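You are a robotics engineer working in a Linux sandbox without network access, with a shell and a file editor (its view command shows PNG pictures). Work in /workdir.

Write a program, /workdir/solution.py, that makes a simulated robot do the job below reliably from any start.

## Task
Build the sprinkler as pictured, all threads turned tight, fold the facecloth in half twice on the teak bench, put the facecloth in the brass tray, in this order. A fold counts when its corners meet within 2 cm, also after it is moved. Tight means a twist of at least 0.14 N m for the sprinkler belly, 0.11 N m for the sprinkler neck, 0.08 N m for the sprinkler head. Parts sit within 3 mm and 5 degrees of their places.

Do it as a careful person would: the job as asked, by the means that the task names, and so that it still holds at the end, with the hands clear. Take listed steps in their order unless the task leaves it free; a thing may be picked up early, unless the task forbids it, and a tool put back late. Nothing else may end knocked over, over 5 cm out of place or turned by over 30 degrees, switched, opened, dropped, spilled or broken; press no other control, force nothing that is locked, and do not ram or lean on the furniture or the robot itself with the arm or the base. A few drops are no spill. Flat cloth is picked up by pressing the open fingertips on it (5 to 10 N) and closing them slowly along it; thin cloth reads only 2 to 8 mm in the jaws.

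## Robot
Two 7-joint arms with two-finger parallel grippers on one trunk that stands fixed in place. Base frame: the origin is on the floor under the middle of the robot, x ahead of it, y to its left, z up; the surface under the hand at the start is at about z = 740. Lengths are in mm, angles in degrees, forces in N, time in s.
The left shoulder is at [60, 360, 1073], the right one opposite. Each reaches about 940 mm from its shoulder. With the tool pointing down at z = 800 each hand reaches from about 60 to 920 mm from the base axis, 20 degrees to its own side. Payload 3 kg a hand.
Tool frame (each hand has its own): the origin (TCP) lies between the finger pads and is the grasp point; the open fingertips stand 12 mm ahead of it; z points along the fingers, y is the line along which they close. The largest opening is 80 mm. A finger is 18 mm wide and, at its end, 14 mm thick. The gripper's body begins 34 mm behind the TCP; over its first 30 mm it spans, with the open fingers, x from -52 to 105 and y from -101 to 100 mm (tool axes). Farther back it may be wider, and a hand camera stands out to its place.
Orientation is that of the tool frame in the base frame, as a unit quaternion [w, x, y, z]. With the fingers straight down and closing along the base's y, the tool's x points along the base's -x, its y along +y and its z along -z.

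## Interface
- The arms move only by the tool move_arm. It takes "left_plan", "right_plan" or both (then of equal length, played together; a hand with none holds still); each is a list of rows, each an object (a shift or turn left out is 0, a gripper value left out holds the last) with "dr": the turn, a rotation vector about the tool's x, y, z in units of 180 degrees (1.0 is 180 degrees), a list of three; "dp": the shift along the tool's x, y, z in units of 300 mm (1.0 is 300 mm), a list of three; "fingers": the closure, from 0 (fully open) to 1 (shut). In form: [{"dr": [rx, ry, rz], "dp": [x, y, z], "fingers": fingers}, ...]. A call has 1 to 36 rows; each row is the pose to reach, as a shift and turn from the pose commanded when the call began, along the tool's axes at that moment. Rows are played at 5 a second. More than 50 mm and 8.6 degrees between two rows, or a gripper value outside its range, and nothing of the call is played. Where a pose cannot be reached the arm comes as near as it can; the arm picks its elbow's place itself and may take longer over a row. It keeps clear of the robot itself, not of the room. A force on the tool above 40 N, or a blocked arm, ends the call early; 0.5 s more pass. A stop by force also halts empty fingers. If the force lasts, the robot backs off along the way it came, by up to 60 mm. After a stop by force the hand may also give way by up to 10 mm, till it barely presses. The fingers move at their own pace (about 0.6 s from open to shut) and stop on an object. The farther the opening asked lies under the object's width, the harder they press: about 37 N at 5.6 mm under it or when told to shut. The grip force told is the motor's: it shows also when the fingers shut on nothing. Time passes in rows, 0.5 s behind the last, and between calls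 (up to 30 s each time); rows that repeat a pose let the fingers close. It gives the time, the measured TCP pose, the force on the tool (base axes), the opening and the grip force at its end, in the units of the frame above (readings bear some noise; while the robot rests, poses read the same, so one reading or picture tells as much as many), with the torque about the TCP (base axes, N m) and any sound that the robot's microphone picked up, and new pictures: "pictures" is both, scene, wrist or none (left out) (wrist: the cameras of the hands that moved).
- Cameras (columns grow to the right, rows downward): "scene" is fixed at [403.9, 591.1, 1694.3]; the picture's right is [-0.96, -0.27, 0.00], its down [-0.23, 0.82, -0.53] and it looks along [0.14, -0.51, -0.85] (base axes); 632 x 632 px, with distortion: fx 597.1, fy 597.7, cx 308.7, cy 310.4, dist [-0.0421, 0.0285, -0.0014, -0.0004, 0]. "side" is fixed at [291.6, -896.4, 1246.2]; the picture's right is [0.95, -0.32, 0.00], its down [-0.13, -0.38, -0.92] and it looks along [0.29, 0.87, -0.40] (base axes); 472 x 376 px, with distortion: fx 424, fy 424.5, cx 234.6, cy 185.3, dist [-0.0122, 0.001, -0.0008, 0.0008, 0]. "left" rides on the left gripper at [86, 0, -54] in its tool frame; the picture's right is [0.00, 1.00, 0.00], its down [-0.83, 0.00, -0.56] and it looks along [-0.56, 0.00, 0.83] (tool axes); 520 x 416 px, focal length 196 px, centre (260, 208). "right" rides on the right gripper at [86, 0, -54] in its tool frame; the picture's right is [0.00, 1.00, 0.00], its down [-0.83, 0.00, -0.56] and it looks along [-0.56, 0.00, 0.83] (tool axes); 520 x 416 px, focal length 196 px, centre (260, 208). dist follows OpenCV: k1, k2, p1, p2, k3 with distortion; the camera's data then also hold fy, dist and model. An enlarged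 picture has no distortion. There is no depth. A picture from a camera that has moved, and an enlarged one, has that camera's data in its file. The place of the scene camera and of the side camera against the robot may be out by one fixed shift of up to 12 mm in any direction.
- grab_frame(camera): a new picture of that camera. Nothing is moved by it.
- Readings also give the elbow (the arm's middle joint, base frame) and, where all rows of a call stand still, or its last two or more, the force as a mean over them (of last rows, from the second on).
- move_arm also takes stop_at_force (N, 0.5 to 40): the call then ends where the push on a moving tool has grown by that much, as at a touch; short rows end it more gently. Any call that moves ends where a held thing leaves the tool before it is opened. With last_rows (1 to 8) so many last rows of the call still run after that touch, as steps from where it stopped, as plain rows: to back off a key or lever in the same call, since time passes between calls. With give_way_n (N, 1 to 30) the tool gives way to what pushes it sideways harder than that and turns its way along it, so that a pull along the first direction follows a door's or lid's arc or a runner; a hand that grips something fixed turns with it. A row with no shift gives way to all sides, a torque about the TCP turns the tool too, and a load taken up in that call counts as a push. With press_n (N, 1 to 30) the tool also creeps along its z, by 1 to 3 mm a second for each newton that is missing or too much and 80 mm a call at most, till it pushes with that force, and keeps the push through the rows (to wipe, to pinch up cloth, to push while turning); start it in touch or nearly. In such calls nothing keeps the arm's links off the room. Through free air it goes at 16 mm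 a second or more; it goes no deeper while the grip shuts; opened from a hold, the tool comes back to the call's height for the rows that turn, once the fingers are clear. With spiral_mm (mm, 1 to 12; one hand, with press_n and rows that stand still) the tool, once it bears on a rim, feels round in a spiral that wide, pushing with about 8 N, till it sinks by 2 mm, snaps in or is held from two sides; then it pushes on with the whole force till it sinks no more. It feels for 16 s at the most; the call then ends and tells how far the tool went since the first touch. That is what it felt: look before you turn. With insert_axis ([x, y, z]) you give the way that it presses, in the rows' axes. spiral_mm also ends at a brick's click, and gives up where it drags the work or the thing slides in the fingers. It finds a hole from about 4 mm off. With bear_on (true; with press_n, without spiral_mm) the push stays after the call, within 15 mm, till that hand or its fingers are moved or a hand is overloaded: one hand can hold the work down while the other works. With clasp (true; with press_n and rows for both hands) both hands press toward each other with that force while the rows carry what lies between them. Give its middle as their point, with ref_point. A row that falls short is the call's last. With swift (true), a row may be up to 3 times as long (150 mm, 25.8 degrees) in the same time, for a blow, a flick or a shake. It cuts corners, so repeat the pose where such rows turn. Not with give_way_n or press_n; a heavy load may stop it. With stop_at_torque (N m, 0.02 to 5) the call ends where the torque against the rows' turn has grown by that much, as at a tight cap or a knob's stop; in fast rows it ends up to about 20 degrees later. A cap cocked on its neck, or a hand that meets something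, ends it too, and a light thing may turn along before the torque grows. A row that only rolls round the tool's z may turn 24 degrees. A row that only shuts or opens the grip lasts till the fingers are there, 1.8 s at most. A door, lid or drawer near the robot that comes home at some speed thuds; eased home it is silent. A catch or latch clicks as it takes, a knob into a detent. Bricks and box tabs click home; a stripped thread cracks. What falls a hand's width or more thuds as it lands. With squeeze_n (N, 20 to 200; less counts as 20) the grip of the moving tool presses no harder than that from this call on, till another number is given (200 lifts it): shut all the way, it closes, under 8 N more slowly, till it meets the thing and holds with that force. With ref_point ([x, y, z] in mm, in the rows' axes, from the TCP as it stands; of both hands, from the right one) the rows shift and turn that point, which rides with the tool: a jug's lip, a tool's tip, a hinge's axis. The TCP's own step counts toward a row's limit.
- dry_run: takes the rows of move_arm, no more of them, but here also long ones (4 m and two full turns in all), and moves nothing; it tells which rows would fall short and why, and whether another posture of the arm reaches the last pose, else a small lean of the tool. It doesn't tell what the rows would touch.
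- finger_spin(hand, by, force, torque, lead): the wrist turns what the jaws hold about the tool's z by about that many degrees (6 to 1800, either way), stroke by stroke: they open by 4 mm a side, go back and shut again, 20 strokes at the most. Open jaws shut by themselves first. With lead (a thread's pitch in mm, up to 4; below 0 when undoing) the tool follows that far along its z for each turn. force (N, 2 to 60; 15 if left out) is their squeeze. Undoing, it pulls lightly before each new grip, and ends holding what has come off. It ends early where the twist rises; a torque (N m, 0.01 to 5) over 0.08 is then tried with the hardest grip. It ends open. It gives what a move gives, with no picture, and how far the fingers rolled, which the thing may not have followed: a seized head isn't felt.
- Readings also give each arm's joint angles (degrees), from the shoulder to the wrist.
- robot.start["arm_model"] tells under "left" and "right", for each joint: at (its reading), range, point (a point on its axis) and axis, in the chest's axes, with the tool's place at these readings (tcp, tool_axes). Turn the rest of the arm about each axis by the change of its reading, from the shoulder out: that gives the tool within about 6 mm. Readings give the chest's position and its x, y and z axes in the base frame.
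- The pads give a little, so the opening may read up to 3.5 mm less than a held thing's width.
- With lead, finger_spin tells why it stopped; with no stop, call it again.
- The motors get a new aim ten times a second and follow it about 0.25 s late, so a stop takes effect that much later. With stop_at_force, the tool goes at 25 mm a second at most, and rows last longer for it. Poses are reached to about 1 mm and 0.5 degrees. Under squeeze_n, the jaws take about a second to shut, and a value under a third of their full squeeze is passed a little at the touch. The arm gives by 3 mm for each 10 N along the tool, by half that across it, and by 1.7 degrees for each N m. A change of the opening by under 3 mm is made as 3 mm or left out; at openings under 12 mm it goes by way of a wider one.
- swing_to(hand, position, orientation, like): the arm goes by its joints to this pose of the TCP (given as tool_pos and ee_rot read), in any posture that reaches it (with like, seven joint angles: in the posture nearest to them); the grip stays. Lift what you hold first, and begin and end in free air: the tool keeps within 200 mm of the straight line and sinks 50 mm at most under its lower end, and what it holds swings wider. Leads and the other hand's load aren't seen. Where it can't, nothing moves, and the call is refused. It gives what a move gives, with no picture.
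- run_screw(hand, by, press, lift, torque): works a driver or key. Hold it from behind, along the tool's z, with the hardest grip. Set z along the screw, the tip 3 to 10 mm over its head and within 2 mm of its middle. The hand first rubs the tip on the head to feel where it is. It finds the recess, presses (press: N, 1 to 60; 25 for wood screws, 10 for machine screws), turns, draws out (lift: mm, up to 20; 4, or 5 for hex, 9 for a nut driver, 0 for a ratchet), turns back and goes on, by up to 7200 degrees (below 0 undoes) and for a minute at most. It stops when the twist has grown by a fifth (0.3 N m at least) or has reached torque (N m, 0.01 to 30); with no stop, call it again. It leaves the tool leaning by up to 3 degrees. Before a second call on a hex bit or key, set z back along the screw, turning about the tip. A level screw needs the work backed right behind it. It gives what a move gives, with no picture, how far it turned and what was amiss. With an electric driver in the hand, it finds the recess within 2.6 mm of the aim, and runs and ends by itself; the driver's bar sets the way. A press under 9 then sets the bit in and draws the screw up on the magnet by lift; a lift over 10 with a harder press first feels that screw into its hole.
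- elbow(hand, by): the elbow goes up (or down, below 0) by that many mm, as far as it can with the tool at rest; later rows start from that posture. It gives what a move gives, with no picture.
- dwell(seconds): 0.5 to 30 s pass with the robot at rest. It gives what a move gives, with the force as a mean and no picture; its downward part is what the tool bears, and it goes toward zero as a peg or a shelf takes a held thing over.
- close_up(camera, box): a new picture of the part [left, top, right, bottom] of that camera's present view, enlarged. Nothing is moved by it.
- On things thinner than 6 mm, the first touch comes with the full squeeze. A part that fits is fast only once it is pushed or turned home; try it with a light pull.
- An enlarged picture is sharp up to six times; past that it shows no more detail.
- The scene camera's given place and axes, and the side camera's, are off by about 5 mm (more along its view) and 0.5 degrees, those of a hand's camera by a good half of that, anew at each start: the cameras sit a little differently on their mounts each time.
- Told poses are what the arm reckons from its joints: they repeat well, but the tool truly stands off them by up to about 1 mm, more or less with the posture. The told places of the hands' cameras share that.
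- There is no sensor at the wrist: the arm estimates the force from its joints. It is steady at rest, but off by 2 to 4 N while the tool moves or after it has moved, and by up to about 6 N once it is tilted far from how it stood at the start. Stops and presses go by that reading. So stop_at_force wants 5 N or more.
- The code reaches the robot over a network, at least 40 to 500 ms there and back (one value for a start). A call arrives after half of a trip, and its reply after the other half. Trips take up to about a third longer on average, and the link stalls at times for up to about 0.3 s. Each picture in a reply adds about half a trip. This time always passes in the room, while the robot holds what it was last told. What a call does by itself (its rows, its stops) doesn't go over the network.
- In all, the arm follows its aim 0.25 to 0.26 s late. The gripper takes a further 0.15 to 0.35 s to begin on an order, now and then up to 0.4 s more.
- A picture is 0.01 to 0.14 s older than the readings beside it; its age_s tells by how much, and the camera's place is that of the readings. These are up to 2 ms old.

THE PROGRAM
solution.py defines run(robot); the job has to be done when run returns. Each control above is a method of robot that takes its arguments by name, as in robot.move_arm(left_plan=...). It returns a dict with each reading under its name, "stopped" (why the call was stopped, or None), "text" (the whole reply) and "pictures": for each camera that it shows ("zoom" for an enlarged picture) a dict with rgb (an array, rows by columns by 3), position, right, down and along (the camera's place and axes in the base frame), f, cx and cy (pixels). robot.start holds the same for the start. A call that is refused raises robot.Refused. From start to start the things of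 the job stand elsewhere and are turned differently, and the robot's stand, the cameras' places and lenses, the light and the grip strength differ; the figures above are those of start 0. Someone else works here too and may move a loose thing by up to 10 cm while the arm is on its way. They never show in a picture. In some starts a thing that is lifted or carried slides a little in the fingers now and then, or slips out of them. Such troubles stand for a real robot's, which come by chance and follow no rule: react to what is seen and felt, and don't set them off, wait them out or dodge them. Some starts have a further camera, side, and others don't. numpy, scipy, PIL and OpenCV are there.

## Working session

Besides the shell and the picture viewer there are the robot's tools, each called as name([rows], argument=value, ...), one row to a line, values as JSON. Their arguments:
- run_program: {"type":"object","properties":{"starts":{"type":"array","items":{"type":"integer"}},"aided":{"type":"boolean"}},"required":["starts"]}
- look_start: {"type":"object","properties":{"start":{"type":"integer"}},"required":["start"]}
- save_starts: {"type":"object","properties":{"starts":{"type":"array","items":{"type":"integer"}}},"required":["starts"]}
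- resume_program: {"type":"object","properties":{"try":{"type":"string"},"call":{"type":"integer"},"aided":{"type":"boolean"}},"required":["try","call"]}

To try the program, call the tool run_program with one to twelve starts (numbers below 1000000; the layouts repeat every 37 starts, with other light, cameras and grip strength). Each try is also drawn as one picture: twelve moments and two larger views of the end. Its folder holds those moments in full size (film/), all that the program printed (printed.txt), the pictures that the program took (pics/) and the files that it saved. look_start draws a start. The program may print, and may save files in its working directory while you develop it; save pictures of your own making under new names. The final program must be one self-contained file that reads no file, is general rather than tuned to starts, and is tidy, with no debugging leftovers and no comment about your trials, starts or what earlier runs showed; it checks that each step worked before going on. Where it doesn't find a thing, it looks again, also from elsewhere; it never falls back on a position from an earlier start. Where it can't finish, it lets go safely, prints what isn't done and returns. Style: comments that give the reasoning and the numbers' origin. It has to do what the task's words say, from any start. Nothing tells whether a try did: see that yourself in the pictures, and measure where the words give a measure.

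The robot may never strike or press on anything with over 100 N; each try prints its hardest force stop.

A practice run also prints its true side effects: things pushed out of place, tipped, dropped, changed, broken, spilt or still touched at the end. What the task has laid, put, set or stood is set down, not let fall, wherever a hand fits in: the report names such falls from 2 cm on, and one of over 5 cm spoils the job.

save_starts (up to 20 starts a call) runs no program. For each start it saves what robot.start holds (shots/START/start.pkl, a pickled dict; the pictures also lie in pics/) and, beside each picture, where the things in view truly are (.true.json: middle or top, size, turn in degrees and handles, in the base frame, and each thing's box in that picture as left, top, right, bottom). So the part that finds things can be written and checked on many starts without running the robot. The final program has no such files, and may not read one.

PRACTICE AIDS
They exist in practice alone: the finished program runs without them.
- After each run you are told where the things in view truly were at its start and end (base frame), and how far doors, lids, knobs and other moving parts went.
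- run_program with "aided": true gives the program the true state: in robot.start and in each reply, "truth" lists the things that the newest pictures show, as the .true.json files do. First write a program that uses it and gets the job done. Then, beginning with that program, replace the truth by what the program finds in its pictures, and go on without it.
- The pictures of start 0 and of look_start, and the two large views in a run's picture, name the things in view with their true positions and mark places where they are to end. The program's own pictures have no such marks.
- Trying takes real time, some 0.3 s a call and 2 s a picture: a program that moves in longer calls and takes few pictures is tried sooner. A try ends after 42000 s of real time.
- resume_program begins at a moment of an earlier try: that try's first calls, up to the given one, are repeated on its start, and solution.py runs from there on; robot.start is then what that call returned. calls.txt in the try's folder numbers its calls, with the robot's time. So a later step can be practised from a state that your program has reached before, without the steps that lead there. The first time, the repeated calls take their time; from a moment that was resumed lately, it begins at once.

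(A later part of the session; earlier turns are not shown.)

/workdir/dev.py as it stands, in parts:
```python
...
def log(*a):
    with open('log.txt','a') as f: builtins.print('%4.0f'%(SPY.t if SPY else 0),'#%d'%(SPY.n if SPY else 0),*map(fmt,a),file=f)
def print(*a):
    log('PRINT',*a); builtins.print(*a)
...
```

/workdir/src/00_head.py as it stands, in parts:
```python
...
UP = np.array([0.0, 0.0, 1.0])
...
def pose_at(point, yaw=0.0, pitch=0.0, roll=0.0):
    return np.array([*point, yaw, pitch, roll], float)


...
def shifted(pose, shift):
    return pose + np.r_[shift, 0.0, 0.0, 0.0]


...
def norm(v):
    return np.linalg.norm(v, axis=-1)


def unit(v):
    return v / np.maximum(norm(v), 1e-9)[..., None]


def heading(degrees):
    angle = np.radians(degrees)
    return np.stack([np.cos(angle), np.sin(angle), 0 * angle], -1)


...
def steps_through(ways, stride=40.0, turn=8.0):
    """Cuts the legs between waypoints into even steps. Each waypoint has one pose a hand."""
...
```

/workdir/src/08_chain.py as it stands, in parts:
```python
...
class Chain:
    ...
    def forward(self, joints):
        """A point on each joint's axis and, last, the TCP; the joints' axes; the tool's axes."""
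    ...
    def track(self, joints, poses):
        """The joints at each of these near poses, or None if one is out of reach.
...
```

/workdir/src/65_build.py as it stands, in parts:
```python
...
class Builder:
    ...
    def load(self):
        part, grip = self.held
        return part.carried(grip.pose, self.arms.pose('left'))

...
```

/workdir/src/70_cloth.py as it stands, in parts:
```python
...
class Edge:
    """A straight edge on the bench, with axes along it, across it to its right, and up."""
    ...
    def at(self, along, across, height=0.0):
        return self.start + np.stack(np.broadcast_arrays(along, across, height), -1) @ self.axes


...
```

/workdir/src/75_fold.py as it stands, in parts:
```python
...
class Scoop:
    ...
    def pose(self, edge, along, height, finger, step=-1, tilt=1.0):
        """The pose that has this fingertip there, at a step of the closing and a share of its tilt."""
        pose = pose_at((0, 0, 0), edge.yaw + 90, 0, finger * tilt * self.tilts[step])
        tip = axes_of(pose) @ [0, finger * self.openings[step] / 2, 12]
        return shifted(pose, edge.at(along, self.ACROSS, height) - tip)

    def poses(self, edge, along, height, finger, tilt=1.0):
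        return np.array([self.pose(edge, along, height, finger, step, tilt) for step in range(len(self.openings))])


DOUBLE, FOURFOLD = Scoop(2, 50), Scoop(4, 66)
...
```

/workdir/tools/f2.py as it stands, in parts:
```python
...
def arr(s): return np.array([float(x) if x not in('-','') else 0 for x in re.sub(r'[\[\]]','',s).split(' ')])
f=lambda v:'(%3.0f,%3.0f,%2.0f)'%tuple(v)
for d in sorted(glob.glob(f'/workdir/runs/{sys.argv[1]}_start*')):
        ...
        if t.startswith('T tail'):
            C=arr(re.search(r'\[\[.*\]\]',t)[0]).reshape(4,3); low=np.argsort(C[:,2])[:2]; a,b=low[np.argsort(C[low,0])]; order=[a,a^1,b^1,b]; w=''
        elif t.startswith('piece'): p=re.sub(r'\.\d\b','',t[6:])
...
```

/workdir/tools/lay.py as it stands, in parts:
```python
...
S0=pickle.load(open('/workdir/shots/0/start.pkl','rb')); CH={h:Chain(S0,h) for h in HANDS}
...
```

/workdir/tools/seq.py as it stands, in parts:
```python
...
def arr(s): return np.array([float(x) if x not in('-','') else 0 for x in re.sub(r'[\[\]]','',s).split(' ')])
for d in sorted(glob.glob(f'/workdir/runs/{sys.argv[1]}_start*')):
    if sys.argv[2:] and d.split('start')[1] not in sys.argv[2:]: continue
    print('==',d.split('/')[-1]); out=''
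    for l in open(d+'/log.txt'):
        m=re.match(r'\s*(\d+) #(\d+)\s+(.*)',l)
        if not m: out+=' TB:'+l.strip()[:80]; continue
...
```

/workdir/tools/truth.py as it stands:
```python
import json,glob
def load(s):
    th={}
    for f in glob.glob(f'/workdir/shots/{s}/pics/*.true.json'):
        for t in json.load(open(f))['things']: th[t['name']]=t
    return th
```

run_program(starts=[25,11,20,4,6,22,9,0,31,12,3,5], aided=true)

```text
start 25: the program ran to its end; ended at 395 s after 183 calls; force stops 0; side effects: none; picture: runs/049_start25/film.png
truly, at the start (base frame, mm): sprinkler foot middle [484.0, 198.0, 769.0], turned -126.0 degrees; sieve thimble middle [329.0, 326.0, 762.0], turned -64.0 degrees; petal collar middle [319.0, 159.0, 755.0], turned 60.0 degrees; sprinkler belly middle [508.0, 325.0, 786.0], turned -86.0 degrees; sprinkler neck middle [432.0, 328.0, 761.0], turned -98.0 degrees; sprinkler head middle [343.0, 236.0, 763.0], turned -142.0 degrees; facecloth middle [603.0, -352.0, 760.0], its own corners [[580.0, -253.0, 772.0], [670.0, -261.0, 743.0], [661.0, -296.0, 749.0], [484.0, -370.0, 751.0]], 28% lying open; teak bench top [633.0, 128.0, 740.0], turned -90.0 degrees; towel tray top [448.0, -40.0, 744.0], turned -74.0 degrees; sprinkler leaflet middle [780.0, 196.0, 873.0], turned -76.0 degrees; sprinkler board middle [412.0, 263.0, 745.0], turned -86.0 degrees; brass tray middle [448.0, -40.0, 749.0], turned -74.0 degrees
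truly, at the end (base frame, mm): sprinkler foot middle [484.0, 198.0, 769.0], turned -126.0 degrees; sieve thimble middle [329.0, 326.0, 762.0], turned -64.0 degrees; petal collar middle [319.0, 159.0, 755.0], turned 60.0 degrees; sprinkler belly middle [508.0, 325.0, 786.0], turned -86.0 degrees; sprinkler neck middle [432.0, 328.0, 761.0], turned -98.0 degrees; sprinkler head middle [343.0, 236.0, 763.0], turned -142.0 degrees; facecloth middle [480.0, -386.0, 755.0], its own corners [[418.0, -316.0, 775.0], [415.0, -308.0, 762.0], [405.0, -290.0, 743.0], [427.0, -274.0, 747.0]], 28% lying open; teak bench top [633.0, 128.0, 740.0], turned -90.0 degrees; towel tray top [448.0, -40.0, 744.0], turned -74.0 degrees; sprinkler leaflet middle [780.0, 196.0, 873.0], turned -76.0 degrees; sprinkler board middle [412.0, 263.0, 745.0], turned -86.0 degrees; brass tray middle [448.0, -40.0, 749.0], turned -74.0 degrees

start 11: the program ran to its end; ended at 525 s after 207 calls; force stops 0; side effects: none; picture: runs/049_start11/film.png
truly, at the start (base frame, mm): sprinkler foot middle [416.0, 247.0, 769.0], turned 89.0 degrees; sieve thimble middle [275.0, 377.0, 749.0], turned 77.0 degrees; petal collar middle [345.0, 300.0, 755.0], turned 78.0 degrees; sprinkler belly middle [560.0, 372.0, 776.0], turned 62.0 degrees; sprinkler neck middle [486.0, 349.0, 761.0], turned 49.0 degrees; sprinkler head middle [248.0, 256.0, 753.0], turned -29.0 degrees; facecloth middle [504.0, -325.0, 761.0], its own corners [[499.0, -218.0, 770.0], [587.0, -252.0, 743.0], [562.0, -296.0, 749.0], [380.0, -331.0, 747.0]], 26% lying open; teak bench top [633.0, 178.0, 740.0], turned -90.0 degrees; towel tray top [452.0, -3.0, 744.0], turned -86.0 degrees; sprinkler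 board middle [438.0, 307.0, 745.0], turned -90.0 degrees; sprinkler leaflet middle [791.0, 184.0, 873.0], turned -91.0 degrees; brass tray middle [452.0, -3.0, 749.0], turned -86.0 degrees
truly, at the end (base frame, mm): sprinkler foot middle [416.0, 247.0, 769.0], turned 89.0 degrees; sieve thimble middle [275.0, 377.0, 749.0], turned 77.0 degrees; petal collar middle [345.0, 300.0, 755.0], turned 78.0 degrees; sprinkler belly middle [560.0, 372.0, 776.0], turned 62.0 degrees; sprinkler neck middle [486.0, 349.0, 761.0], turned 49.0 degrees; sprinkler head middle [248.0, 256.0, 753.0], turned -29.0 degrees; facecloth middle [484.0, -318.0, 756.0], its own corners [[452.0, -241.0, 764.0], [463.0, -244.0, 763.0], [431.0, -207.0, 743.0], [454.0, -214.0, 758.0]], 27% lying open; teak bench top [633.0, 178.0, 740.0], turned -90.0 degrees; towel tray top [452.0, -3.0, 744.0], turned -86.0 degrees; sprinkler leaflet middle [791.0, 184.0, 873.0], turned -91.0 degrees; sprinkler board middle [438.0, 307.0, 745.0], turned -90.0 degrees; brass tray middle [452.0, -3.0, 749.0], turned -86.0 degrees

start 20: the program ran to its end; ended at 402 s after 185 calls; force stops 1, the hardest at 61 N; side effects: none; picture: runs/049_start20/film.png
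truly, at the start (base frame, mm): sprinkler foot middle [527.0, 263.0, 769.0], turned -62.0 degrees; sieve thimble middle [371.0, 403.0, 762.0], turned 82.0 degrees; petal collar middle [334.0, 346.0, 755.0], turned -121.0 degrees; sprinkler belly middle [571.0, 362.0, 786.0], turned -90.0 degrees; sprinkler neck middle [453.0, 315.0, 761.0], turned -87.0 degrees; sprinkler head middle [334.0, 250.0, 763.0], turned 69.0 degrees; facecloth middle [662.0, -319.0, 761.0], its own corners [[640.0, -210.0, 769.0], [729.0, -224.0, 743.0], [719.0, -263.0, 749.0], [544.0, -341.0, 747.0]], 28% lying open; teak bench top [683.0, 178.0, 740.0], turned -90.0 degrees; towel tray top [489.0, 12.0, 744.0], turned -70.0 degrees; sprinkler board middle [471.0, 308.0, 745.0], turned -90.0 degrees; sprinkler leaflet middle [830.0, 147.0, 873.0], turned -83.0 degrees; brass tray middle [489.0, 12.0, 749.0], turned -70.0 degrees
truly, at the end (base frame, mm): sprinkler foot middle [527.0, 263.0, 769.0], turned -62.0 degrees; sieve thimble middle [371.0, 403.0, 762.0], turned 82.0 degrees; petal collar middle [334.0, 346.0, 755.0], turned -121.0 degrees; sprinkler belly middle [571.0, 362.0, 786.0], turned -90.0 degrees; sprinkler neck middle [453.0, 315.0, 761.0], turned -87.0 degrees; sprinkler head middle [334.0, 250.0, 763.0], turned 69.0 degrees; facecloth middle [469.0, -319.0, 755.0], its own corners [[411.0, -239.0, 781.0], [410.0, -232.0, 767.0], [396.0, -230.0, 743.0], [420.0, -209.0, 743.0]], 28% lying open; teak bench top [683.0, 178.0, 740.0], turned -90.0 degrees; towel tray top [489.0, 12.0, 744.0], turned -70.0 degrees; sprinkler board middle [471.0, 308.0, 745.0], turned -90.0 degrees; brass tray middle [489.0, 12.0, 749.0], turned -70.0 degrees; sprinkler leaflet middle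 [830.0, 147.0, 873.0], turned -83.0 degrees

start 4: the program ran to its end; ended at 447 s after 187 calls; force stops 0; side effects: none; picture: runs/049_start4/film.png
truly, at the start (base frame, mm): sprinkler foot middle [492.0, 117.0, 769.0], turned -73.0 degrees; sieve thimble middle [352.0, 147.0, 752.0], turned -178.0 degrees; petal collar middle [316.0, 86.0, 745.0], turned -83.0 degrees; sprinkler belly middle [499.0, 199.0, 776.0], turned -107.0 degrees; sprinkler neck middle [566.0, 136.0, 761.0], turned 146.0 degrees; sprinkler head middle [383.0, 317.0, 755.0], turned 179.0 degrees; facecloth middle [583.0, -523.0, 760.0], its own corners [[561.0, -424.0, 773.0], [649.0, -425.0, 743.0], [645.0, -484.0, 747.0], [464.0, -555.0, 746.0]], 29% lying open; teak bench top [683.0, 28.0, 740.0], turned -90.0 degrees; towel tray top [462.0, -83.0, 744.0], turned -91.0 degrees; sprinkler board middle [509.0, 153.0, 745.0], turned -89.0 degrees; brass tray middle [462.0, -83.0, 749.0], turned -91.0 degrees; sprinkler leaflet middle [817.0, 83.0, 873.0], turned -84.0 degrees
truly, at the end (base frame, mm): sprinkler foot middle [492.0, 117.0, 769.0], turned -73.0 degrees; sieve thimble middle [352.0, 147.0, 752.0], turned -178.0 degrees; petal collar middle [316.0, 86.0, 745.0], turned -83.0 degrees; sprinkler belly middle [499.0, 199.0, 776.0], turned -107.0 degrees; sprinkler neck middle [566.0, 136.0, 761.0], turned 146.0 degrees; sprinkler head middle [383.0, 317.0, 755.0], turned 179.0 degrees; facecloth middle [469.0, -396.0, 757.0], its own corners [[430.0, -345.0, 786.0], [425.0, -343.0, 782.0], [423.0, -296.0, 772.0], [439.0, -311.0, 743.0]], 26% lying open; teak bench top [683.0, 28.0, 740.0], turned -90.0 degrees; towel tray top [462.0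, -83.0, 744.0], turned -91.0 degrees; brass tray middle [462.0, -83.0, 749.0], turned -91.0 degrees; sprinkler board middle [509.0, 153.0, 745.0], turned -89.0 degrees; sprinkler leaflet middle [817.0, 83.0, 873.0], turned -84.0 degrees

start 6: the program ran to its end; ended at 485 s after 185 calls; force stops 1, the hardest at 52 N; side effects: none; picture: runs/049_start6/film.png
truly, at the start (base frame, mm): sprinkler foot middle [455.0, 189.0, 769.0], turned -79.0 degrees; sieve thimble middle [414.0, 325.0, 762.0], turned -113.0 degrees; petal collar middle [330.0, 249.0, 751.0], turned -127.0 degrees; sprinkler belly middle [611.0, 78.0, 767.0], turned 135.0 degrees; sprinkler neck middle [508.0, 297.0, 761.0], turned -180.0 degrees; sprinkler head middle [368.0, 174.0, 763.0], turned 104.0 degrees; facecloth middle [554.0, -396.0, 761.0], its own corners [[540.0, -287.0, 768.0], [630.0, -316.0, 743.0], [617.0, -357.0, 747.0], [434.0, -398.0, 751.0]], 27% lying open; teak bench top [683.0, 128.0, 740.0], turned -90.0 degrees; towel tray top [488.0, -48.0, 744.0], turned -93.0 degrees; sprinkler board middle [488.0, 257.0, 745.0], turned -90.0 degrees; brass tray middle [488.0, -48.0, 749.0], turned -93.0 degrees; sprinkler leaflet middle [826.0, 209.0, 873.0], turned -88.0 degrees
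truly, at the end (base frame, mm): sprinkler foot middle [455.0, 189.0, 769.0], turned -79.0 degrees; sieve thimble middle [414.0, 325.0, 762.0], turned -113.0 degrees; petal collar middle [330.0, 249.0, 751.0], turned -127.0 degrees; sprinkler belly middle [611.0, 78.0, 767.0], turned 135.0 degrees; sprinkler neck middle [508.0, 297.0, 761.0], turned -180.0 degrees; sprinkler head middle [368.0, 174.0, 763.0], turned 104.0 degrees; facecloth middle [471.0, -346.0, 755.0], its own corners [[416.0, -262.0, 767.0], [416.0, -256.0, 756.0], [416.0, -246.0, 749.0], [405.0, -242.0, 743.0]], 26% lying open; teak bench top [683.0, 128.0, 740.0], turned -90.0 degrees; towel tray top [488.0, -48.0, 744.0], turned -93.0 degrees; brass tray middle [488.0, -48.0, 749.0], turned -93.0 degrees; sprinkler board middle [488.0, 257.0, 745.0], turned -90.0 degrees; sprinkler leaflet middle [826.0, 209.0, 873.0], turned -88.0 degrees

start 22: the program ran to its end; ended at 501 s after 235 calls; force stops 2, the hardest at 43 N; side effects: none; picture: runs/049_start22/film.png
truly, at the start (base frame, mm): sprinkler foot middle [613.0, 191.0, 769.0], turned 102.0 degrees; sieve thimble middle [476.0, 377.0, 752.0], turned -174.0 degrees; petal collar middle [451.0, 311.0, 755.0], turned -26.0 degrees; sprinkler belly middle [634.0, 291.0, 776.0], turned 128.0 degrees; sprinkler neck middle [552.0, 290.0, 761.0], turned 44.0 degrees; sprinkler head middle [483.0, 157.0, 763.0], turned 32.0 degrees; facecloth middle [652.0, -429.0, 761.0], its own corners [[619.0, -316.0, 768.0], [718.0, -334.0, 743.0], [704.0, -375.0, 751.0], [538.0, -450.0, 749.0]], 26% lying open; teak bench top [783.0, 128.0, 740.0], turned -90.0 degrees; towel tray top [586.0, -40.0, 744.0], turned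 -98.0 degrees; sprinkler board middle [574.0, 258.0, 745.0], turned -88.0 degrees; brass tray middle [586.0, -40.0, 749.0], turned -98.0 degrees; sprinkler leaflet middle [941.0, 172.0, 873.0], turned -77.0 degrees
truly, at the end (base frame, mm): sprinkler foot middle [613.0, 191.0, 769.0], turned 102.0 degrees; sieve thimble middle [476.0, 377.0, 752.0], turned -174.0 degrees; petal collar middle [451.0, 311.0, 755.0], turned -26.0 degrees; sprinkler belly middle [634.0, 291.0, 776.0], turned 128.0 degrees; sprinkler neck middle [552.0, 290.0, 761.0], turned 44.0 degrees; sprinkler head middle [483.0, 157.0, 763.0], turned 32.0 degrees; facecloth middle [528.0, -319.0, 756.0], its own corners [[460.0, -258.0, 777.0], [459.0, -249.0, 770.0], [457.0, -225.0, 746.0], [466.0, -216.0, 743.0]], 27% lying open; teak bench top [783.0, 128.0, 740.0], turned -90.0 degrees; towel tray top [586.0, -40.0, 744.0], turned -98.0 degrees; brass tray middle [586.0, -40.0, 749.0], turned -98.0 degrees; sprinkler board middle [574.0, 258.0, 745.0], turned -88.0 degrees

start 9: the program ran to its end; ended at 311 s after 120 calls; force stops 0; side effects: face towel is still touched; picture: runs/049_start9/film.png
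truly, at the start (base frame, mm): sprinkler foot middle [577.0, 184.0, 769.0], turned -15.0 degrees; sieve thimble middle [527.0, 280.0, 762.0], turned -18.0 degrees; petal collar middle [434.0, 223.0, 752.0], turned 155.0 degrees; sprinkler belly middle [697.0, 212.0, 776.0], turned -81.0 degrees; sprinkler neck middle [696.0, 153.0, 761.0], turned -38.0 degrees; sprinkler head middle [427.0, 300.0, 753.0], turned -108.0 degrees; facecloth middle [730.0, -378.0, 760.0], its own corners [[729.0, -265.0, 765.0], [814.0, -305.0, 743.0], [790.0, -355.0, 748.0], [614.0, -367.0, 748.0]], 28% lying open; teak bench top [783.0, 78.0, 740.0], turned -90.0 degrees; towel tray top [619.0, -31.0, 744.0], turned -90.0 degrees; sprinkler board middle [588.0, 207.0, 745.0], turned -90.0 degrees; brass tray middle [619.0, -31.0, 749.0], turned -90.0 degrees; sprinkler leaflet middle [941.0, 63.0, 873.0], turned -105.0 degrees
truly, at the end (base frame, mm): sprinkler foot middle [577.0, 184.0, 769.0], turned -15.0 degrees; sieve thimble middle [527.0, 280.0, 762.0], turned -18.0 degrees; petal collar middle [434.0, 223.0, 752.0], turned 155.0 degrees; sprinkler belly middle [697.0, 212.0, 776.0], turned -81.0 degrees; sprinkler neck middle [696.0, 153.0, 761.0], turned -38.0 degrees; sprinkler head middle [427.0, 300.0, 753.0], turned -108.0 degrees; facecloth middle [561.0, -449.0, 752.0], its own corners [[360.0, -324.0, 800.0], [578.0, -285.0, 743.0], [752.0, -588.0, 746.0], [686.0, -411.0, 749.0]], 48% lying open; teak bench top [783.0, 78.0, 740.0], turned -90.0 degrees; towel tray top [619.0, -31.0, 744.0], turned -90.0 degrees; brass tray middle [619.0, -31.0, 749.0], turned -90.0 degrees
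Facecloth: its edge did not stay straight
Facecloth: its halves fell the wrong way round

start 0: the program ran to its end; ended at 453 s after 186 calls; force stops 1, the hardest at 52 N; side effects: none; picture: runs/049_start0/film.png
truly, at the start (base frame, mm): sprinkler foot middle [561.0, 246.0, 769.0], turned -93.0 degrees; sieve thimble middle [386.0, 296.0, 752.0], turned -10.0 degrees; petal collar middle [432.0, 211.0, 755.0], turned 95.0 degrees; sprinkler belly middle [661.0, 228.0, 776.0], turned -63.0 degrees; sprinkler neck middle [553.0, 377.0, 804.0], turned -93.0 degrees; sprinkler head middle [491.0, 414.0, 763.0], turned 14.0 degrees; facecloth middle [634.0, -340.0, 760.0], its own corners [[616.0, -240.0, 772.0], [704.0, -246.0, 743.0], [710.0, -295.0, 743.0], [515.0, -354.0, 746.0]], 29% lying open; teak bench top [733.0, 178.0, 740.0], turned -90.0 degrees; towel tray top [544.0, -3.0, 744.0], turned -78.0 degrees; sprinkler board middle [544.0, 309.0, 745.0], turned -93.0 degrees; brass tray middle [544.0, -3.0, 749.0], turned -78.0 degrees; sprinkler leaflet middle [873.0, 217.0, 873.0], turned -99.0 degrees
truly, at the end (base frame, mm): sprinkler foot middle [561.0, 246.0, 769.0], turned -93.0 degrees; sieve thimble middle [386.0, 296.0, 752.0], turned -10.0 degrees; petal collar middle [432.0, 211.0, 755.0], turned 95.0 degrees; sprinkler belly middle [661.0, 228.0, 776.0], turned -63.0 degrees; sprinkler neck middle [553.0, 377.0, 804.0], turned -93.0 degrees; sprinkler head middle [491.0, 414.0, 763.0], turned 14.0 degrees; facecloth middle [488.0, -313.0, 758.0], its own corners [[419.0, -269.0, 789.0], [418.0, -256.0, 782.0], [431.0, -223.0, 777.0], [416.0, -215.0, 743.0]], 26% lying open; teak bench top [733.0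, 178.0, 740.0], turned -90.0 degrees; towel tray top [544.0, -3.0, 744.0], turned -78.0 degrees; sprinkler board middle [544.0, 309.0, 745.0], turned -93.0 degrees; brass tray middle [544.0, -3.0, 749.0], turned -78.0 degrees; sprinkler leaflet middle [873.0, 217.0, 873.0], turned -99.0 degrees

start 31: the program ran to its end; ended at 410 s after 190 calls; force stops 0; side effects: none; picture: runs/049_start31/film.png
truly, at the start (base frame, mm): sprinkler foot middle [493.0, 297.0, 769.0], turned 72.0 degrees; sieve thimble middle [463.0, 401.0, 762.0], turned -18.0 degrees; petal collar middle [380.0, 209.0, 755.0], turned 128.0 degrees; sprinkler belly middle [614.0, 334.0, 776.0], turned -25.0 degrees; sprinkler neck middle [527.0, 372.0, 804.0], turned -89.0 degrees; sprinkler head middle [388.0, 386.0, 763.0], turned -163.0 degrees; facecloth middle [652.0, -316.0, 760.0], its own corners [[578.0, -232.0, 768.0], [665.0, -201.0, 743.0], [690.0, -255.0, 746.0], [556.0, -398.0, 750.0]], 29% lying open; teak bench top [733.0, 178.0, 740.0], turned -90.0 degrees; towel tray top [550.0, 25.0, 744.0], turned -74.0 degrees; sprinkler board middle [523.0, 304.0, 745.0], turned -89.0 degrees; brass tray middle [550.0, 25.0, 749.0], turned -74.0 degrees; sprinkler leaflet middle [848.0, 244.0, 873.0], turned -93.0 degrees
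truly, at the end (base frame, mm): sprinkler foot middle [493.0, 297.0, 769.0], turned 72.0 degrees; sieve thimble middle [463.0, 401.0, 762.0], turned -18.0 degrees; petal collar middle [380.0, 209.0, 755.0], turned 128.0 degrees; sprinkler belly middle [614.0, 334.0, 776.0], turned -25.0 degrees; sprinkler neck middle [527.0, 372.0, 804.0], turned -89.0 degrees; sprinkler head middle [388.0, 386.0, 763.0], turned -163.0 degrees; facecloth middle [480.0, -273.0, 753.0], its own corners [[421.0, -198.0, 765.0], [421.0, -186.0, 755.0], [391.0, -180.0, 743.0], [436.0, -153.0, 743.0]], 30% lying open; teak bench top [733.0, 178.0, 740.0], turned -90.0 degrees; towel tray top [550.0, 25.0, 744.0], turned -74.0 degrees; sprinkler board middle [523.0, 304.0, 745.0], turned -89.0 degrees; brass tray middle [550.0, 25.0, 749.0], turned -74.0 degrees; sprinkler leaflet middle [848.0, 244.0, 873.0], turned -93.0 degrees

start 12: the program ran to its end; ended at 190 s after 70 calls; force stops 0; side effects: face towel is still touched; picture: runs/049_start12/film.png
truly, at the start (base frame, mm): sprinkler foot middle [460.0, 154.0, 769.0], turned 162.0 degrees; sieve thimble middle [349.0, 272.0, 762.0], turned -113.0 degrees; petal collar middle [545.0, 327.0, 750.0], turned 149.0 degrees; sprinkler belly middle [597.0, 175.0, 776.0], turned 95.0 degrees; sprinkler neck middle [449.0, 240.0, 761.0], turned -167.0 degrees; sprinkler head middle [343.0, 118.0, 763.0], turned 119.0 degrees; facecloth middle [591.0, -431.0, 761.0], its own corners [[513.0, -338.0, 764.0], [612.0, -318.0, 743.0], [612.0, -373.0, 750.0], [495.0, -483.0, 743.0]], 28% lying open; teak bench top [683.0, 78.0, 740.0], turned -90.0 degrees; towel tray top [496.0, -64.0, 744.0], turned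 -81.0 degrees; sprinkler board middle [488.0, 207.0, 745.0], turned -90.0 degrees; brass tray middle [496.0, -64.0, 749.0], turned -81.0 degrees; sprinkler leaflet middle [827.0, 47.0, 873.0], turned -98.0 degrees
truly, at the end (base frame, mm): sprinkler foot middle [460.0, 154.0, 769.0], turned 162.0 degrees; sieve thimble middle [349.0, 272.0, 762.0], turned -113.0 degrees; petal collar middle [545.0, 327.0, 750.0], turned 149.0 degrees; sprinkler belly middle [597.0, 175.0, 776.0], turned 95.0 degrees; sprinkler neck middle [449.0, 240.0, 761.0], turned -167.0 degrees; sprinkler head middle [343.0, 118.0, 763.0], turned 119.0 degrees; facecloth middle [504.0, -486.0, 751.0], its own corners [[301.0, -386.0, 782.0], [490.0, -355.0, 743.0], [704.0, -614.0, 743.0], [637.0, -437.0, 743.0]], 50% lying open; teak bench top [683.0, 78.0, 740.0], turned -90.0 degrees; towel tray top [496.0, -64.0, 744.0], turned -81.0 degrees; brass tray middle [496.0, -64.0, 749.0], turned -81.0 degrees
Facecloth: a pose was out of reach
Facecloth: its halves fell the wrong way round

start 3: the program ran to its end; ended at 584 s after 235 calls; force stops 0; side effects: none; picture: runs/049_start3/film.png
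truly, at the start (base frame, mm): sprinkler foot middle [574.0, 222.0, 769.0], turned 83.0 degrees; sieve thimble middle [436.0, 353.0, 762.0], turned -24.0 degrees; petal collar middle [395.0, 175.0, 751.0], turned -55.0 degrees; sprinkler belly middle [660.0, 301.0, 776.0], turned -102.0 degrees; sprinkler neck middle [514.0, 320.0, 761.0], turned -154.0 degrees; sprinkler head middle [405.0, 266.0, 763.0], turned -143.0 degrees; facecloth middle [720.0, -393.0, 761.0], its own corners [[650.0, -307.0, 765.0], [737.0, -280.0, 743.0], [749.0, -327.0, 748.0], [624.0, -464.0, 745.0]], 27% lying open; teak bench top [733.0, 128.0, 740.0], turned -90.0 degrees; towel tray top [544.0, -35.0, 744.0], turned -72.0 degrees; sprinkler board middle [550.0, 270.0, 745.0], turned -89.0 degrees; brass tray middle [544.0, -35.0, 749.0], turned -72.0 degrees; sprinkler leaflet middle [862.0, 198.0, 873.0], turned -86.0 degrees
truly, at the end (base frame, mm): sprinkler foot middle [574.0, 222.0, 769.0], turned 83.0 degrees; sieve thimble middle [436.0, 353.0, 762.0], turned -24.0 degrees; petal collar middle [395.0, 175.0, 751.0], turned -55.0 degrees; sprinkler belly middle [660.0, 301.0, 776.0], turned -102.0 degrees; sprinkler neck middle [514.0, 320.0, 761.0], turned -154.0 degrees; sprinkler head middle [405.0, 266.0, 763.0], turned -143.0 degrees; facecloth middle [488.0, -342.0, 756.0], its own corners [[419.0, -252.0, 753.0], [415.0, -254.0, 743.0], [439.0, -258.0, 790.0], [438.0, -251.0, 781.0]], 25% lying open; teak bench top [733.0, 128.0, 740.0], turned -90.0 degrees; towel tray top [544.0, -35.0, 744.0], turned -72.0 degrees; sprinkler board middle [550.0, 270.0, 745.0], turned -89.0 degrees; brass tray middle [544.0, -35.0, 749.0], turned -72.0 degrees; sprinkler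 leaflet middle [862.0, 198.0, 873.0], turned -86.0 degrees
Facecloth: its halves fell the wrong way round

start 5: the program ran to its end; ended at 587 s after 245 calls; force stops 1, the hardest at 41 N; side effects: none; picture: runs/049_start5/film.png
truly, at the start (base frame, mm): sprinkler foot middle [505.0, 362.0, 769.0], turned -36.0 degrees; sieve thimble middle [390.0, 397.0, 762.0], turned -58.0 degrees; petal collar middle [365.0, 320.0, 755.0], turned 34.0 degrees; sprinkler belly middle [569.0, 269.0, 776.0], turned 14.0 degrees; sprinkler neck middle [384.0, 253.0, 761.0], turned 13.0 degrees; sprinkler head middle [302.0, 299.0, 763.0], turned -170.0 degrees; facecloth middle [597.0, -373.0, 760.0], its own corners [[558.0, -281.0, 775.0], [651.0, -269.0, 743.0], [641.0, -330.0, 765.0], [481.0, -411.0, 747.0]], 30% lying open; teak bench top [633.0, 178.0, 740.0], turned -90.0 degrees; towel tray top [452.0, 57.0, 744.0], turned -87.0 degrees; sprinkler leaflet middle [764.0, 133.0, 873.0], turned -81.0 degrees; sprinkler board middle [438.0, 307.0, 745.0], turned -90.0 degrees; brass tray middle [452.0, 57.0, 749.0], turned -87.0 degrees
truly, at the end (base frame, mm): sprinkler foot middle [505.0, 362.0, 769.0], turned -36.0 degrees; sieve thimble middle [390.0, 397.0, 762.0], turned -58.0 degrees; petal collar middle [365.0, 320.0, 755.0], turned 34.0 degrees; sprinkler belly middle [569.0, 269.0, 776.0], turned 14.0 degrees; sprinkler neck middle [384.0, 253.0, 761.0], turned 13.0 degrees; sprinkler head middle [302.0, 299.0, 763.0], turned -170.0 degrees; facecloth middle [468.0, -265.0, 757.0], its own corners [[408.0, -181.0, 755.0], [398.0, -166.0, 743.0], [414.0, -182.0, 778.0], [409.0, -184.0, 773.0]], 26% lying open; teak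 bench top [633.0, 178.0, 740.0], turned -90.0 degrees; towel tray top [452.0, 57.0, 744.0], turned -87.0 degrees; sprinkler board middle [438.0, 307.0, 745.0], turned -90.0 degrees; brass tray middle [452.0, 57.0, 749.0], turned -87.0 degrees; sprinkler leaflet middle [764.0, 133.0, 873.0], turned -81.0 degrees
Facecloth: its edge did not stay straight
```

```bash
cd /workdir && cat > tools/f3.py <<'EOF'
# f3.py RUN: per trial the corners relative to the second layer's
import sys,glob,re,numpy as np
def arr(s): return np.array([float(x) if x not in('-','') else 0 for x in re.sub(r'[\[\]]','',s).split(' ')])
def spread(C): return np.linalg.norm(C[:,None,:2]-C[None,:,:2],axis=-1).max()
for d in sorted(glob.glob(f'/workdir/runs/{sys.argv[1]}_start*')):
    order=None; out=d.split('start')[1]+':'; v='';n0=0
    for l in open(d+'/log.txt'):
        m=re.match(r'\s*(\d+) #(\d+)\s+(.*)',l)
        if not m: continue
        n,t=m[2],m[3]
        if t.startswith('T tail'):
            C=arr(re.search(r'\[\[.*\]\]',t)[0]).reshape(4,3); low=np.argsort(C[:,2])[:2]; a,b=low[np.argsort(C[low,0])]; order=[a,a^1,b^1,b]; w=''
        elif t.startswith('V '): v=''.join(t.split()[1:]); n0+=1
        elif t.startswith('pinched') and order: w=t.split()[7]
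        elif t.startswith('!') and 'force' in t: out+=' !F'
        elif t.startswith('T piece') and order and n0<=int(sys.argv[2]):
            C=arr(re.search(r'\[\[.*\]\]',t)[0]).reshape(4,3)[order]
            if abs(C[3,0]-C[0,0])>300: out+=' n(%.0f,%.0f) f(%.0f,%.0f)'%(*(C[1]-C[0])[:2],*(C[2]-C[3])[:2]); continue
            out+=f'\n   {v:4} w{w:4} #{n} '+''.join('(%3.0f,%3.0f,%2.0f)'%(*(C[k]-C[1])[:2],C[k,2]) for k in range(4))+' %2.0f'%spread(C)
    print(out)
EOF
python3 tools/f3.py 049 3; grep -h 'force' runs/049*/log.txt | cut -c1-170; python3 tools/seq.py 049 9 12 3 5 | cut -c1-300
```

```text
0: n(-5,12) f(-17,-9)
        w7    #105 (  8, -5, 3)(  0,  0, 4)(  2,  3,17)( 12,  9,27) 15
   A78  w14.8 #120 ( 15, -2, 3)(  0,  0, 3)( -3, 10, 9)( -3, 12,20) 23
   B78  w16.1 #135 ( 21,-11,10)(  0,  0, 5)(-14, 22,11)(-19, 28,32) 56
   C78  w14.3 #151 (  5,-14,12)(  0,  0,11)( -3, 25,15)(  0, 32,37) 46 !F
11: n(-4,-2) f(-15,-2)
        w8.2  #126 (  5,  2, 3)(  0,  0, 8)(  2,  6,17)(  8,  9,30) 12
   C78  w13.9 #142 (  0,  2, 3)(  0,  0, 9)( 11,  5,16)( 16,  9,22) 18
   D78  w14.8 #158 (-13, 24, 3)(  0,  0,16)( 11,  9,36)( 14, 13,54) 29
   E78  w13.5 #177 (  9, 20, 3)(  0,  0,29)(  9, 22,43)(  9, 28,48) 29
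12:
20: n(-6,10) f(-15,-6)
        w8.5  #102 (  7, -3, 3)(  0,  0, 4)( -2,  6,19)(  5, 12,30) 15
   B66  w14.1 #117 ( 15,-16, 3)(  0,  0, 3)(  3,  5,11)(  6, 10,26) 28 !F
   C66  w12.7 #136 (  7,-15, 3)(  0,  0, 3)( -1,  4,19)(  4,  7,34) 22
   D66  w17.4 #152 ( 14,-24, 3)(  0,  0, 3)(  7,  5,13)( 11,  7,28) 31
22: n(-5,7) f(-15,-11)
        w8.1  #155 (  8, -1, 3)(  0,  0, 7)( -5,  8,21)(  6, 13,28) 16
   E78  w13   #171 (  9,-10, 3)(  0,  0, 5)( 10,  1,15)( 14,  5,22) 16
   A78  w13.8 #186 ( 11,  3, 3)(  0,  0, 3)(  3,  7,33)(  6, 12,47) 13 !F
   B78  w13   #202 ( 22, -2, 4)(  0,  0, 3)( -8, 13,27)(-11, 22,38) 41 !F
25: n(-4,6) f(-14,-7)
        w6.9  #102 (  6,  1, 3)(  0,  0, 8)( -2, 11,23)( 10, 14,30) 17
   A66  w13.9 #117 (  4, -5, 3)(  0,  0, 7)( -2,  8,14)(  9,  9,26) 15
   B66  w15.2 #132 ( 13,-14, 3)(  0,  0,11)( -3,  8,21)(  0, 14,43) 31
   C66  w11.2 #148 ( 15,-22, 3)(  0,  0, 3)(  5, 11,15)( 16, 12,29) 34
3: n(-3,-3) f(-15,-7)
        w8.7  #153 (  3,  1, 3)(  0,  0, 8)(  2,  5,19)( 11, 12,25) 16
   A66  w18.3 #168 (  6,  6, 3)(  0,  0, 6)(  1,  2,23)( -3, 12,38) 12
   B66  w15.5 #185 ( 11, -6, 3)(  0,  0, 3)(  5, -4,15)(  7,  0,31) 13
   C66  w15.2 #201 (  7, -4, 3)(  0,  0, 3)(  6, -4,23)(  8,  3,32)  9
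31: n(-6,-2) f(-16,-13)
        w7.8  #110 (  6,  4, 3)(  0,  0, 8)( -5,  5,17)( 10, 14,25) 17
   E66  w13.7 #128 (  5,  1, 3)(  0,  0, 7)(  2,  4,14)( 13, 12,25) 18
   A66  w16.7 #143 ( 10, -2, 3)(  0,  0, 3)(  7,  0,14)( 14,  5,29) 15
   B66  w15.5 #158 ( 16,-13, 3)(  0,  0, 3)( 13, -1,14)( 17,  7,25) 21
4: n(-6,10) f(-15,-12)
        w7.6  #106 (  7, -3, 3)(  0,  0, 5)( -1,  8,21)(  5, 17,26) 20
   D78  w14.4 #122 (  5,-12, 3)(  0,  0, 5)(  6,  8,20)( 16, 14,30) 28
   E78  w15.2 #141 ( 12,-10, 3)(  0,  0, 8)(  5, 11,40)( 15, 17,49) 27
   A78  w12.8 #156 ( 27, -4, 3)(  0,  0,18)( 20, 16,43)( 29, 21,47) 36
5: n(-5,0) f(-15,-1)
        w8.4  #194 (  4,  0, 3)(  0,  0, 8)( -4,  5,18)(  3,  4,24)  9
   C78  w14.3 #212 (  3, -6, 3)(  0,  0, 7)(  4,  1,15)( 13, -8,23) 15
   D78  w14.3 #228 ( 16, -8, 3)(  0,  0,11)(  3,  3,21)(  8,  1,30) 18 !F
   E78  w14.8 #245 (-14,-10, 3)(  0,  0,15)(  2,  3,33)(  6, -1,38) 22
6: n(-7,8) f(-16,-7)
        w7.4  #102 (  8, -1, 3)(  0,  0, 6)( -4, 10,15)(  4, 18,31) 19
   C66  w13.3 #118 (  7, -4, 3)(  0,  0, 3)(  0,  6,13)(  5,  8,32) 12
   D66  w14.1 #136 (  9, -6, 3)(  0,  0, 3)(  3,  6,13)(  8, 10,29) 16
   E66  w13.3 #152 ( 14,-14, 3)(  0,  0, 3)(  8,  2,13)( 12,  8,28) 22 !F
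9:
 387 #158    ! [stopped in row 6 (right hand): the force on the tool passed its limit at 52 N (the readings are from after the stop); the commanded pose is now the measur
 271 #124    ! [stopped in row 1 (right hand): the force on the tool passed its limit at 61 N (the readings are from after the stop); the commanded pose is now the measur
 413 #191    ! [stopped in row 9 (right hand): the force on the tool passed its limit at 43 N (the readings are from after the stop); the commanded pose is now the measur
 476 #223    ! [stopped in row 7 (right hand): the force on the tool passed its limit at 40 N (the readings are from after the stop); the commanded pose is now the measur
 561 #233    ! [stopped in row 11 (right hand): the force on the tool passed its limit at 41 N (the readings are from after the stop); the commanded pose is now the measu
 460 #174    ! [stopped in row 1 (right hand): the force on the tool passed its limit at 52 N (the readings are from after the stop); the commanded pose is now the measur
== 049_start12
 #15 Hinf/1 c1 R6.9 !#27[right : row 1] trail(122,118,0.94) !#31[left : row 5 (row 5: the arm is stretched; short by 8.0 mm and 1.0 degrees => a pose was out of reach 82s
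 #42 H60/0.96 c2 R6.2 !#53[right : row 1] trail(17,1,0.96) c0 L6.1 #70 3rd(292,-38,0.97,s0) => its halves fell the wrong way round 189s
== 049_start3
 #13 Hinf/1 c1 R8.1 !#25[right : row 1] trail(28,-59,0.9) c3 L8.1 #42 3rd(299,17,1,s0.02) => its halves fell the wrong way round 111s
 #53 H90/-0 R4.3 #71 H45/0.94 c3 R7.4 !#82[right : row 1] trail(39,41,0.96) c1 L7.4 #99 3rd(275,-63,0.98,s0.15) c2 R6.5 span349 t(73,20|394|.97,.97) t(73,26|395|.97,.97) L7.8 R7.8 t(37,25|394|.98,.97) P R8.7 P R18.3 P R15.5 P R15.2 P R14.3 P R13.9 P => DONE 583s
== 049_start5
 #15 Hinf/0.99 c1 R7.8 trail(47,-45,0.74) c3(23) L6.2 #42 3rd(279,-36,0.98,s0.15) c0 R7.3 span353 t(93,22|391|.98,.95) t(93,25|391|.98,.94) => its edge did not stay straight 144s
 #70 H0/-0 R7 #88 H45/0.91 c2 R6.7 trail(26,22,0.97) c0 L7 #115 3rd(293,-52,1,s0.2) c3 R7.6 span350 t(62,54|397|.97,.97) t(62,55|396|.98,.96) L6.4 R7.3 t(38,34|384|.94,.98) t(-3,32|395|.98,.98) t(-1,34|395|.98,.99) L5.9 R4.2 t(31,18|394|.95,.98) P R8.4 P R14.3 P R14.3 P !#233[stopped in row 11 (righ
== 049_start9
 #13 Hinf/0.97 c1 R6.1 trail(42,79,0.95) c3 L3.2 c3(10) L5.1 #48 3rd(265,-56,0.99,s0.17) c0 R6.8 span330 t(86,17|386|.96,.97) t(91,22|388|.94,.98) => its edge did not stay straight 173s
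 #75 H0/-0 R4.4 #93 H45/0.87 c2(30) R7.4 trail(98,-74,0.96) c0 L3.4 #120 3rd(303,-6,0.99,s0.02) => its halves fell the wrong way round 310s
```

```bash
cd /workdir; cat > tools/mv.py <<'EOF'
# mv.py RUN_START first last [hand]
import pickle,sys,numpy as np
from scipy.spatial.transform import Rotation
np.set_printoptions(precision=1,suppress=True,linewidth=220)
h=sys.argv[4] if len(sys.argv)>4 else 'right'
for n,name,kw,r in pickle.load(open(f'/workdir/runs/{sys.argv[1]}/moves.pkl','rb'))[1]:
    if int(sys.argv[2])<=n<=int(sys.argv[3]):
        w,x,y,z=r[h+'_ee_rot']; e=(Rotation.from_quat([x,y,z,w])*Rotation.from_matrix(np.diag([-1.,1,-1]))).as_euler('ZYX',degrees=True)
        print(n,name,len(kw.get(h+'_plan',[])),{k:v for k,v in kw.items() if 'plan' not in k and k not in('position','orientation','like')},r['time_s'],np.array(r[h+'_tool_pos']),e,'F',np.array(r[h+'_contact_force']),'w',r[h+'_grip_width'],np.array(r[h+'_joint angles']).round().astype(int),(r['stopped'] or '')[:30])
EOF
python3 tools/mv.py 049_start20 121 125; python3 tools/mv.py 049_start6 171 175;  python3 tools/mv.py 049_start0 155 159; python3 tools/mv.py 049_start22 189 192; python3 tools/mv.py 049_start25 92 95;python3 tools/mv.py 049_start25 106 109
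```

```text
121 move_arm 5 {} 265.2 [ 427.6 -245.6  821.6] [ 71.4  -0.1 -11.5] F [ 1.2 -0.9 -0.5] w 65.9 [ 28   8 -17 160 -49   4 -12] 
122 move_arm 12 {'stop_at_force': 6} 268.9 [ 427.8 -247.1  762.4] [ 71.4  -0.3 -12.1] F [ 1.2 -1.4  1.2] w 65.9 [ 49  27 -39 154 -62 -12   6] 
123 move_arm 3 {'press_n': 10} 270.1 [ 428.  -247.3  761.8] [ 71.4  -0.2 -11.7] F [ 0.  -1.9  9.7] w 65.9 [ 47  26 -37 153 -62 -11   6] 
124 move_arm 20 {'press_n': 10} 271.1 [ 428.3 -247.   762.5] [ 71.1  -0.3 -11.6] F [ 0.  -3.1  5.7] w 71.3 [ 47  26 -37 153 -62 -11   6] stopped in row 1 (right hand):
125 move_arm 3 {} 275.0 [ 428.8 -246.8  763. ] [ 71.1  -0.2 -12.1] F [ 0.6 -1.3  4.1] w 12.7 [ 50  27 -39 153 -62 -11   6] 
171 move_arm 5 {} 453.3 [ 425.4 -281.5  822.6] [ 69.6  -0.3 -11.5] F [ 0.1  0.2 -0.5] w 65.9 [ 24   6 -20 162 -53   3 -13] 
172 move_arm 13 {'stop_at_force': 6} 456.9 [ 425.1 -282.7  763.2] [ 69.5  -0.1 -12.1] F [ 0.5 -0.3  1.5] w 65.9 [ 50  28 -44 156 -61 -15   2] 
173 move_arm 3 {'press_n': 10} 458.4 [ 425.3 -282.7  761.7] [ 69.6  -0.1 -11.8] F [ 0.6 -0.8  3. ] w 65.9 [ 48  28 -43 155 -61 -15   2] 
174 move_arm 20 {'press_n': 10} 459.9 [ 426.2 -282.2  761.3] [ 69.6  -0.  -11.6] F [0.1 0.1 0.8] w 62.5 [ 47  28 -42 155 -62 -14   3] stopped in row 1 (right hand):
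175 move_arm 3 {} 462.8 [ 428.5 -282.4  764.2] [ 69.2  -0.4 -11.8] F [ 4.8 -0.7  7.1] w 12.6 [ 47  27 -42 155 -62 -14   3] 
155 move_arm 5 {} 380.1 [ 445.2 -233.8  821.3] [ 69.2  -0.  -10.1] F [-1.9  1.1 -1. ] w 77.5 [ 19   9  -6 157 -39   8 -18] 
156 move_arm 12 {'stop_at_force': 6} 383.3 [ 445.3 -235.2  763. ] [ 69.7   0.  -10.5] F [-2.4  0.8  0.4] w 77.5 [ 33  23 -22 152 -54  -3  -2] 
157 move_arm 3 {'press_n': 10} 384.8 [ 445.5 -235.5  761.3] [ 69.7  -0.2 -10. ] F [-1.2  1.9  8.6] w 77.5 [ 31  23 -20 151 -53  -3  -3] 
158 move_arm 23 {'press_n': 10} 386.8 [ 449.  -237.5  760.7] [ 69.4   0.1 -11.4] F [-1.8  1.   0.9] w 54.1 [ 37  25 -26 151 -55  -5   0] stopped in row 6 (right hand):
159 move_arm 3 {} 389.5 [ 449.3 -237.2  761.4] [ 69.5  -0.  -11.6] F [-0.9 -1.1  6.4] w 12.5 [ 38  25 -26 151 -55  -5   0] 
189 move_arm 12 {'stop_at_force': 6} 409.2 [ 495.5 -241.6  762.9] [ 67.6   0.1 -10.6] F [ 0.1  0.6 -0.4] w 80.1 [ 12  25  -4 143 -56   5  -3] 
190 move_arm 3 {'press_n': 10} 410.4 [ 495.8 -241.7  761.3] [67.6 -0.1 -9.9] F [-1.6 -0.1 11.4] w 79.8 [ 11  25  -2 143 -54   5  -5] 
191 move_arm 23 {'press_n': 10} 413.0 [ 503.5 -244.9  760.7] [ 67.3   0.  -12.7] F [-2.7  0.3  2. ] w 44.2 [ 17  26  -9 142 -60   3   2] stopped in row 9 (right hand):
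192 move_arm 3 {} 415.5 [ 504.8 -245.2  761.7] [ 67.1   0.2 -13. ] F [ 0.6 -1.   3.5] w 13.0 [ 17  26  -9 142 -60   3   2] 
92 move_arm 3 {'press_n': 10} 203.9 [ 728.4 -415.   757. ] [72.1  0.1  7. ] F [-4.1 -0.7 10.7] w 49.5 [-16  51  13  89 -12  48 -70] 
93 move_arm 17 {'press_n': 10} 208.1 [ 711.3 -409.1  757. ] [71.8  0.  10.8] F [ 4.7 -0.6  8.7] w 6.9 [-17  50  14  90 -11  51 -71] 
95 move_arm 19 {} 212.5 [ 544.4 -356.2  884.9] [72.  -0.2  0.3] F [ 0.9 -0.3  0.6] w 6.3 [-21   8  21 140  -5  32 -68] 
106 move_arm 3 {'press_n': 10} 233.4 [ 392.7 -307.5  761.4] [ 75.4   0.  -11.5] F [-0.2 -0.3 11.3] w 65.3 [ -46   25   39  154 -111   17   23] 
107 move_arm 20 {'press_n': 10} 238.7 [ 414.8 -313.4  761.8] [ 75.1  -0.2 -18. ] F [-3.1  0.   9.9] w 13.9 [ -48   27   42  152 -122   21   34] 
109 move_arm 21 {} 243.6 [ 534.9 -344.3  968.6] [ 75.2   0.2 -17.6] F [ 0.8  0.2 -0.9] w 12.5 [-31 -10  35 152   1  20 -72] 
```

```bash
cd /workdir && cat > /tmp/t2.py <<'EOF'
exec(open('/workdir/tools/lay.py').read().split("if __name__")[0])
c=CH['right']
def swivel(q,pose,sgn,drop):
    z0=c.forward(q)[0][3][2]
    for _ in range(300):
        P,ax,_=c.forward(q); J=np.c_[np.cross(ax,P[7]-P[:7])/300,ax].T; n=np.linalg.svd(J)[2][-1]
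        side=unit(np.cross(P[4]-P[0],UP)); g=(np.cross(ax[:3],P[3]-P[:3])@side)@n[:3]
        r=c.track(q+sgn*np.sign(g)*n*1.5,pose[None])
        if not r: break
        q=r[0]
        if c.forward(q)[0][3][2]<z0-drop: break
    return q
for x,y in ((390,-200),(390,-300),(460,-250),(410,-140)):
    e=Edge(np.array([x,y,740.]),np.array([x,y,740])+heading(-20)); hover=pose_at(e.at(150,70,190),70,10)
    q0=c.track(c.told,steps_through([pose_at(S0['right_tool_pos']),hover]))[-1]
    for sgn,drop in ((0,0),(1,30),(1,60),(-1,60)):
        q=swivel(q0,hover,sgn,drop) if sgn else q0
        P=FOURFOLD.poses(e,61,16.5,-1); W=steps_through([hover,shifted(P[0],UP*60),*P],20); Q=c.track(q,W)
        print((x,y),sgn,drop,q.round().astype(int),c.forward(q)[0][3].round(),*([Q[-15].round().astype(int),Q[-1].round().astype(int)] if Q else ['FAIL']))
EOF
python3 /tmp/t2.py
```

```text
(390, -200) 0 0 [  3  -1   5 143 -12  44 -53] [ 134. -349. 1391.] [ 13  21  -3 150 -96   5  36] [  13   21   -2  147 -108    9   49]
(390, -200) 1 30 [ 96 -26 -88 140 -43  55 -31] [ 156. -484. 1359.] [ 139  -31 -132  151 -101   27   29] [ 139  -30 -132  150 -108   30   36]
(390, -200) 1 60 [ 97 -36 -88 139 -52  62 -25] [ 165. -531. 1331.] [ 128  -38 -123  152 -103   36   27] [ 129  -38 -123  151 -109   38   32]
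(390, -200) -1 60 [-80 -36  89 141  35  51 -88] [ 108. -165. 1331.] [ -96  -34  139  150   97   10 -117] [ -94  -38  137  147  109    9 -127]
(390, -300) 0 0 [ -3  -2  -1 144 -15  42 -64] [ 131. -366. 1392.] [  -4   21   -3  149 -119    2   42] [  -9   21    4  147 -129    7   53]
(390, -300) 1 30 [ 82 -25 -87 141 -45  53 -42] [ 123. -500. 1361.] [ 118  -31 -130  154 -109   25   19] [ 118  -32 -129  152 -117   27   26]
(390, -300) 1 60 [ 84 -36 -87 140 -55  61 -36] [ 121. -551. 1330.] [ 106  -40 -121  155 -110   35   14] [ 106  -41 -120  154 -117   37   19]
(390, -300) -1 60 [ -91  -36   88  142   37   49 -101] [ 146. -177. 1329.] [-110  -32  138  152  111   12 -146] [-106  -37  133  149  122   14 -156]
(460, -250) 0 0 [ -2   8   3 130 -14  46 -59] [ 187. -359. 1374.] [ 25  25 -22 148 -60  -5  -3] [ 47  33 -44 146 -61 -15   3]
(460, -250) 1 30 [-69  28  74 128 -44  57 -38] [ 193. -488. 1342.] [-47  35  46 144 -95  27  14] [ -46   35   45  142 -104   28   21]
(460, -250) 1 60 [-74  38  80 126 -54  65 -32] [ 196. -536. 1312.] [-58  44  56 144 -99  37  12] [ -57   43   56  142 -107   38   18]
(460, -250) -1 60 [ 78  38 -79 129  35  53 -93] [ 181. -175. 1313.] [  69   36  -40  143   88   12 -121] [  68   39  -40  139  101    9 -133]
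(410, -140) 0 0 [  6   3   8 136 -12  47 -47] [ 158. -337. 1384.] [ 26  23  -6 147 -73   5  23] [ 31  24 -12 143 -88   7  38]
(410, -140) 1 30 [-67  26  83 134 -41  57 -26] [ 193. -462. 1353.] [-30  34  47 145 -92  30  29] [-29  33  46 144 -99  32  35]
(410, -140) 1 60 [-68  37  86 133 -51  64 -20] [ 208. -509. 1323.] [-40  41  56 145 -96  38  28] [ -38   40   55  144 -102   40   33]
(410, -140) -1 60 [ 99  37 -85 135  36  54 -81] [ 111. -156. 1323.] [ 91  38 -44 145  83  14 -97] [  90   41  -43  143   90    9 -103]
```

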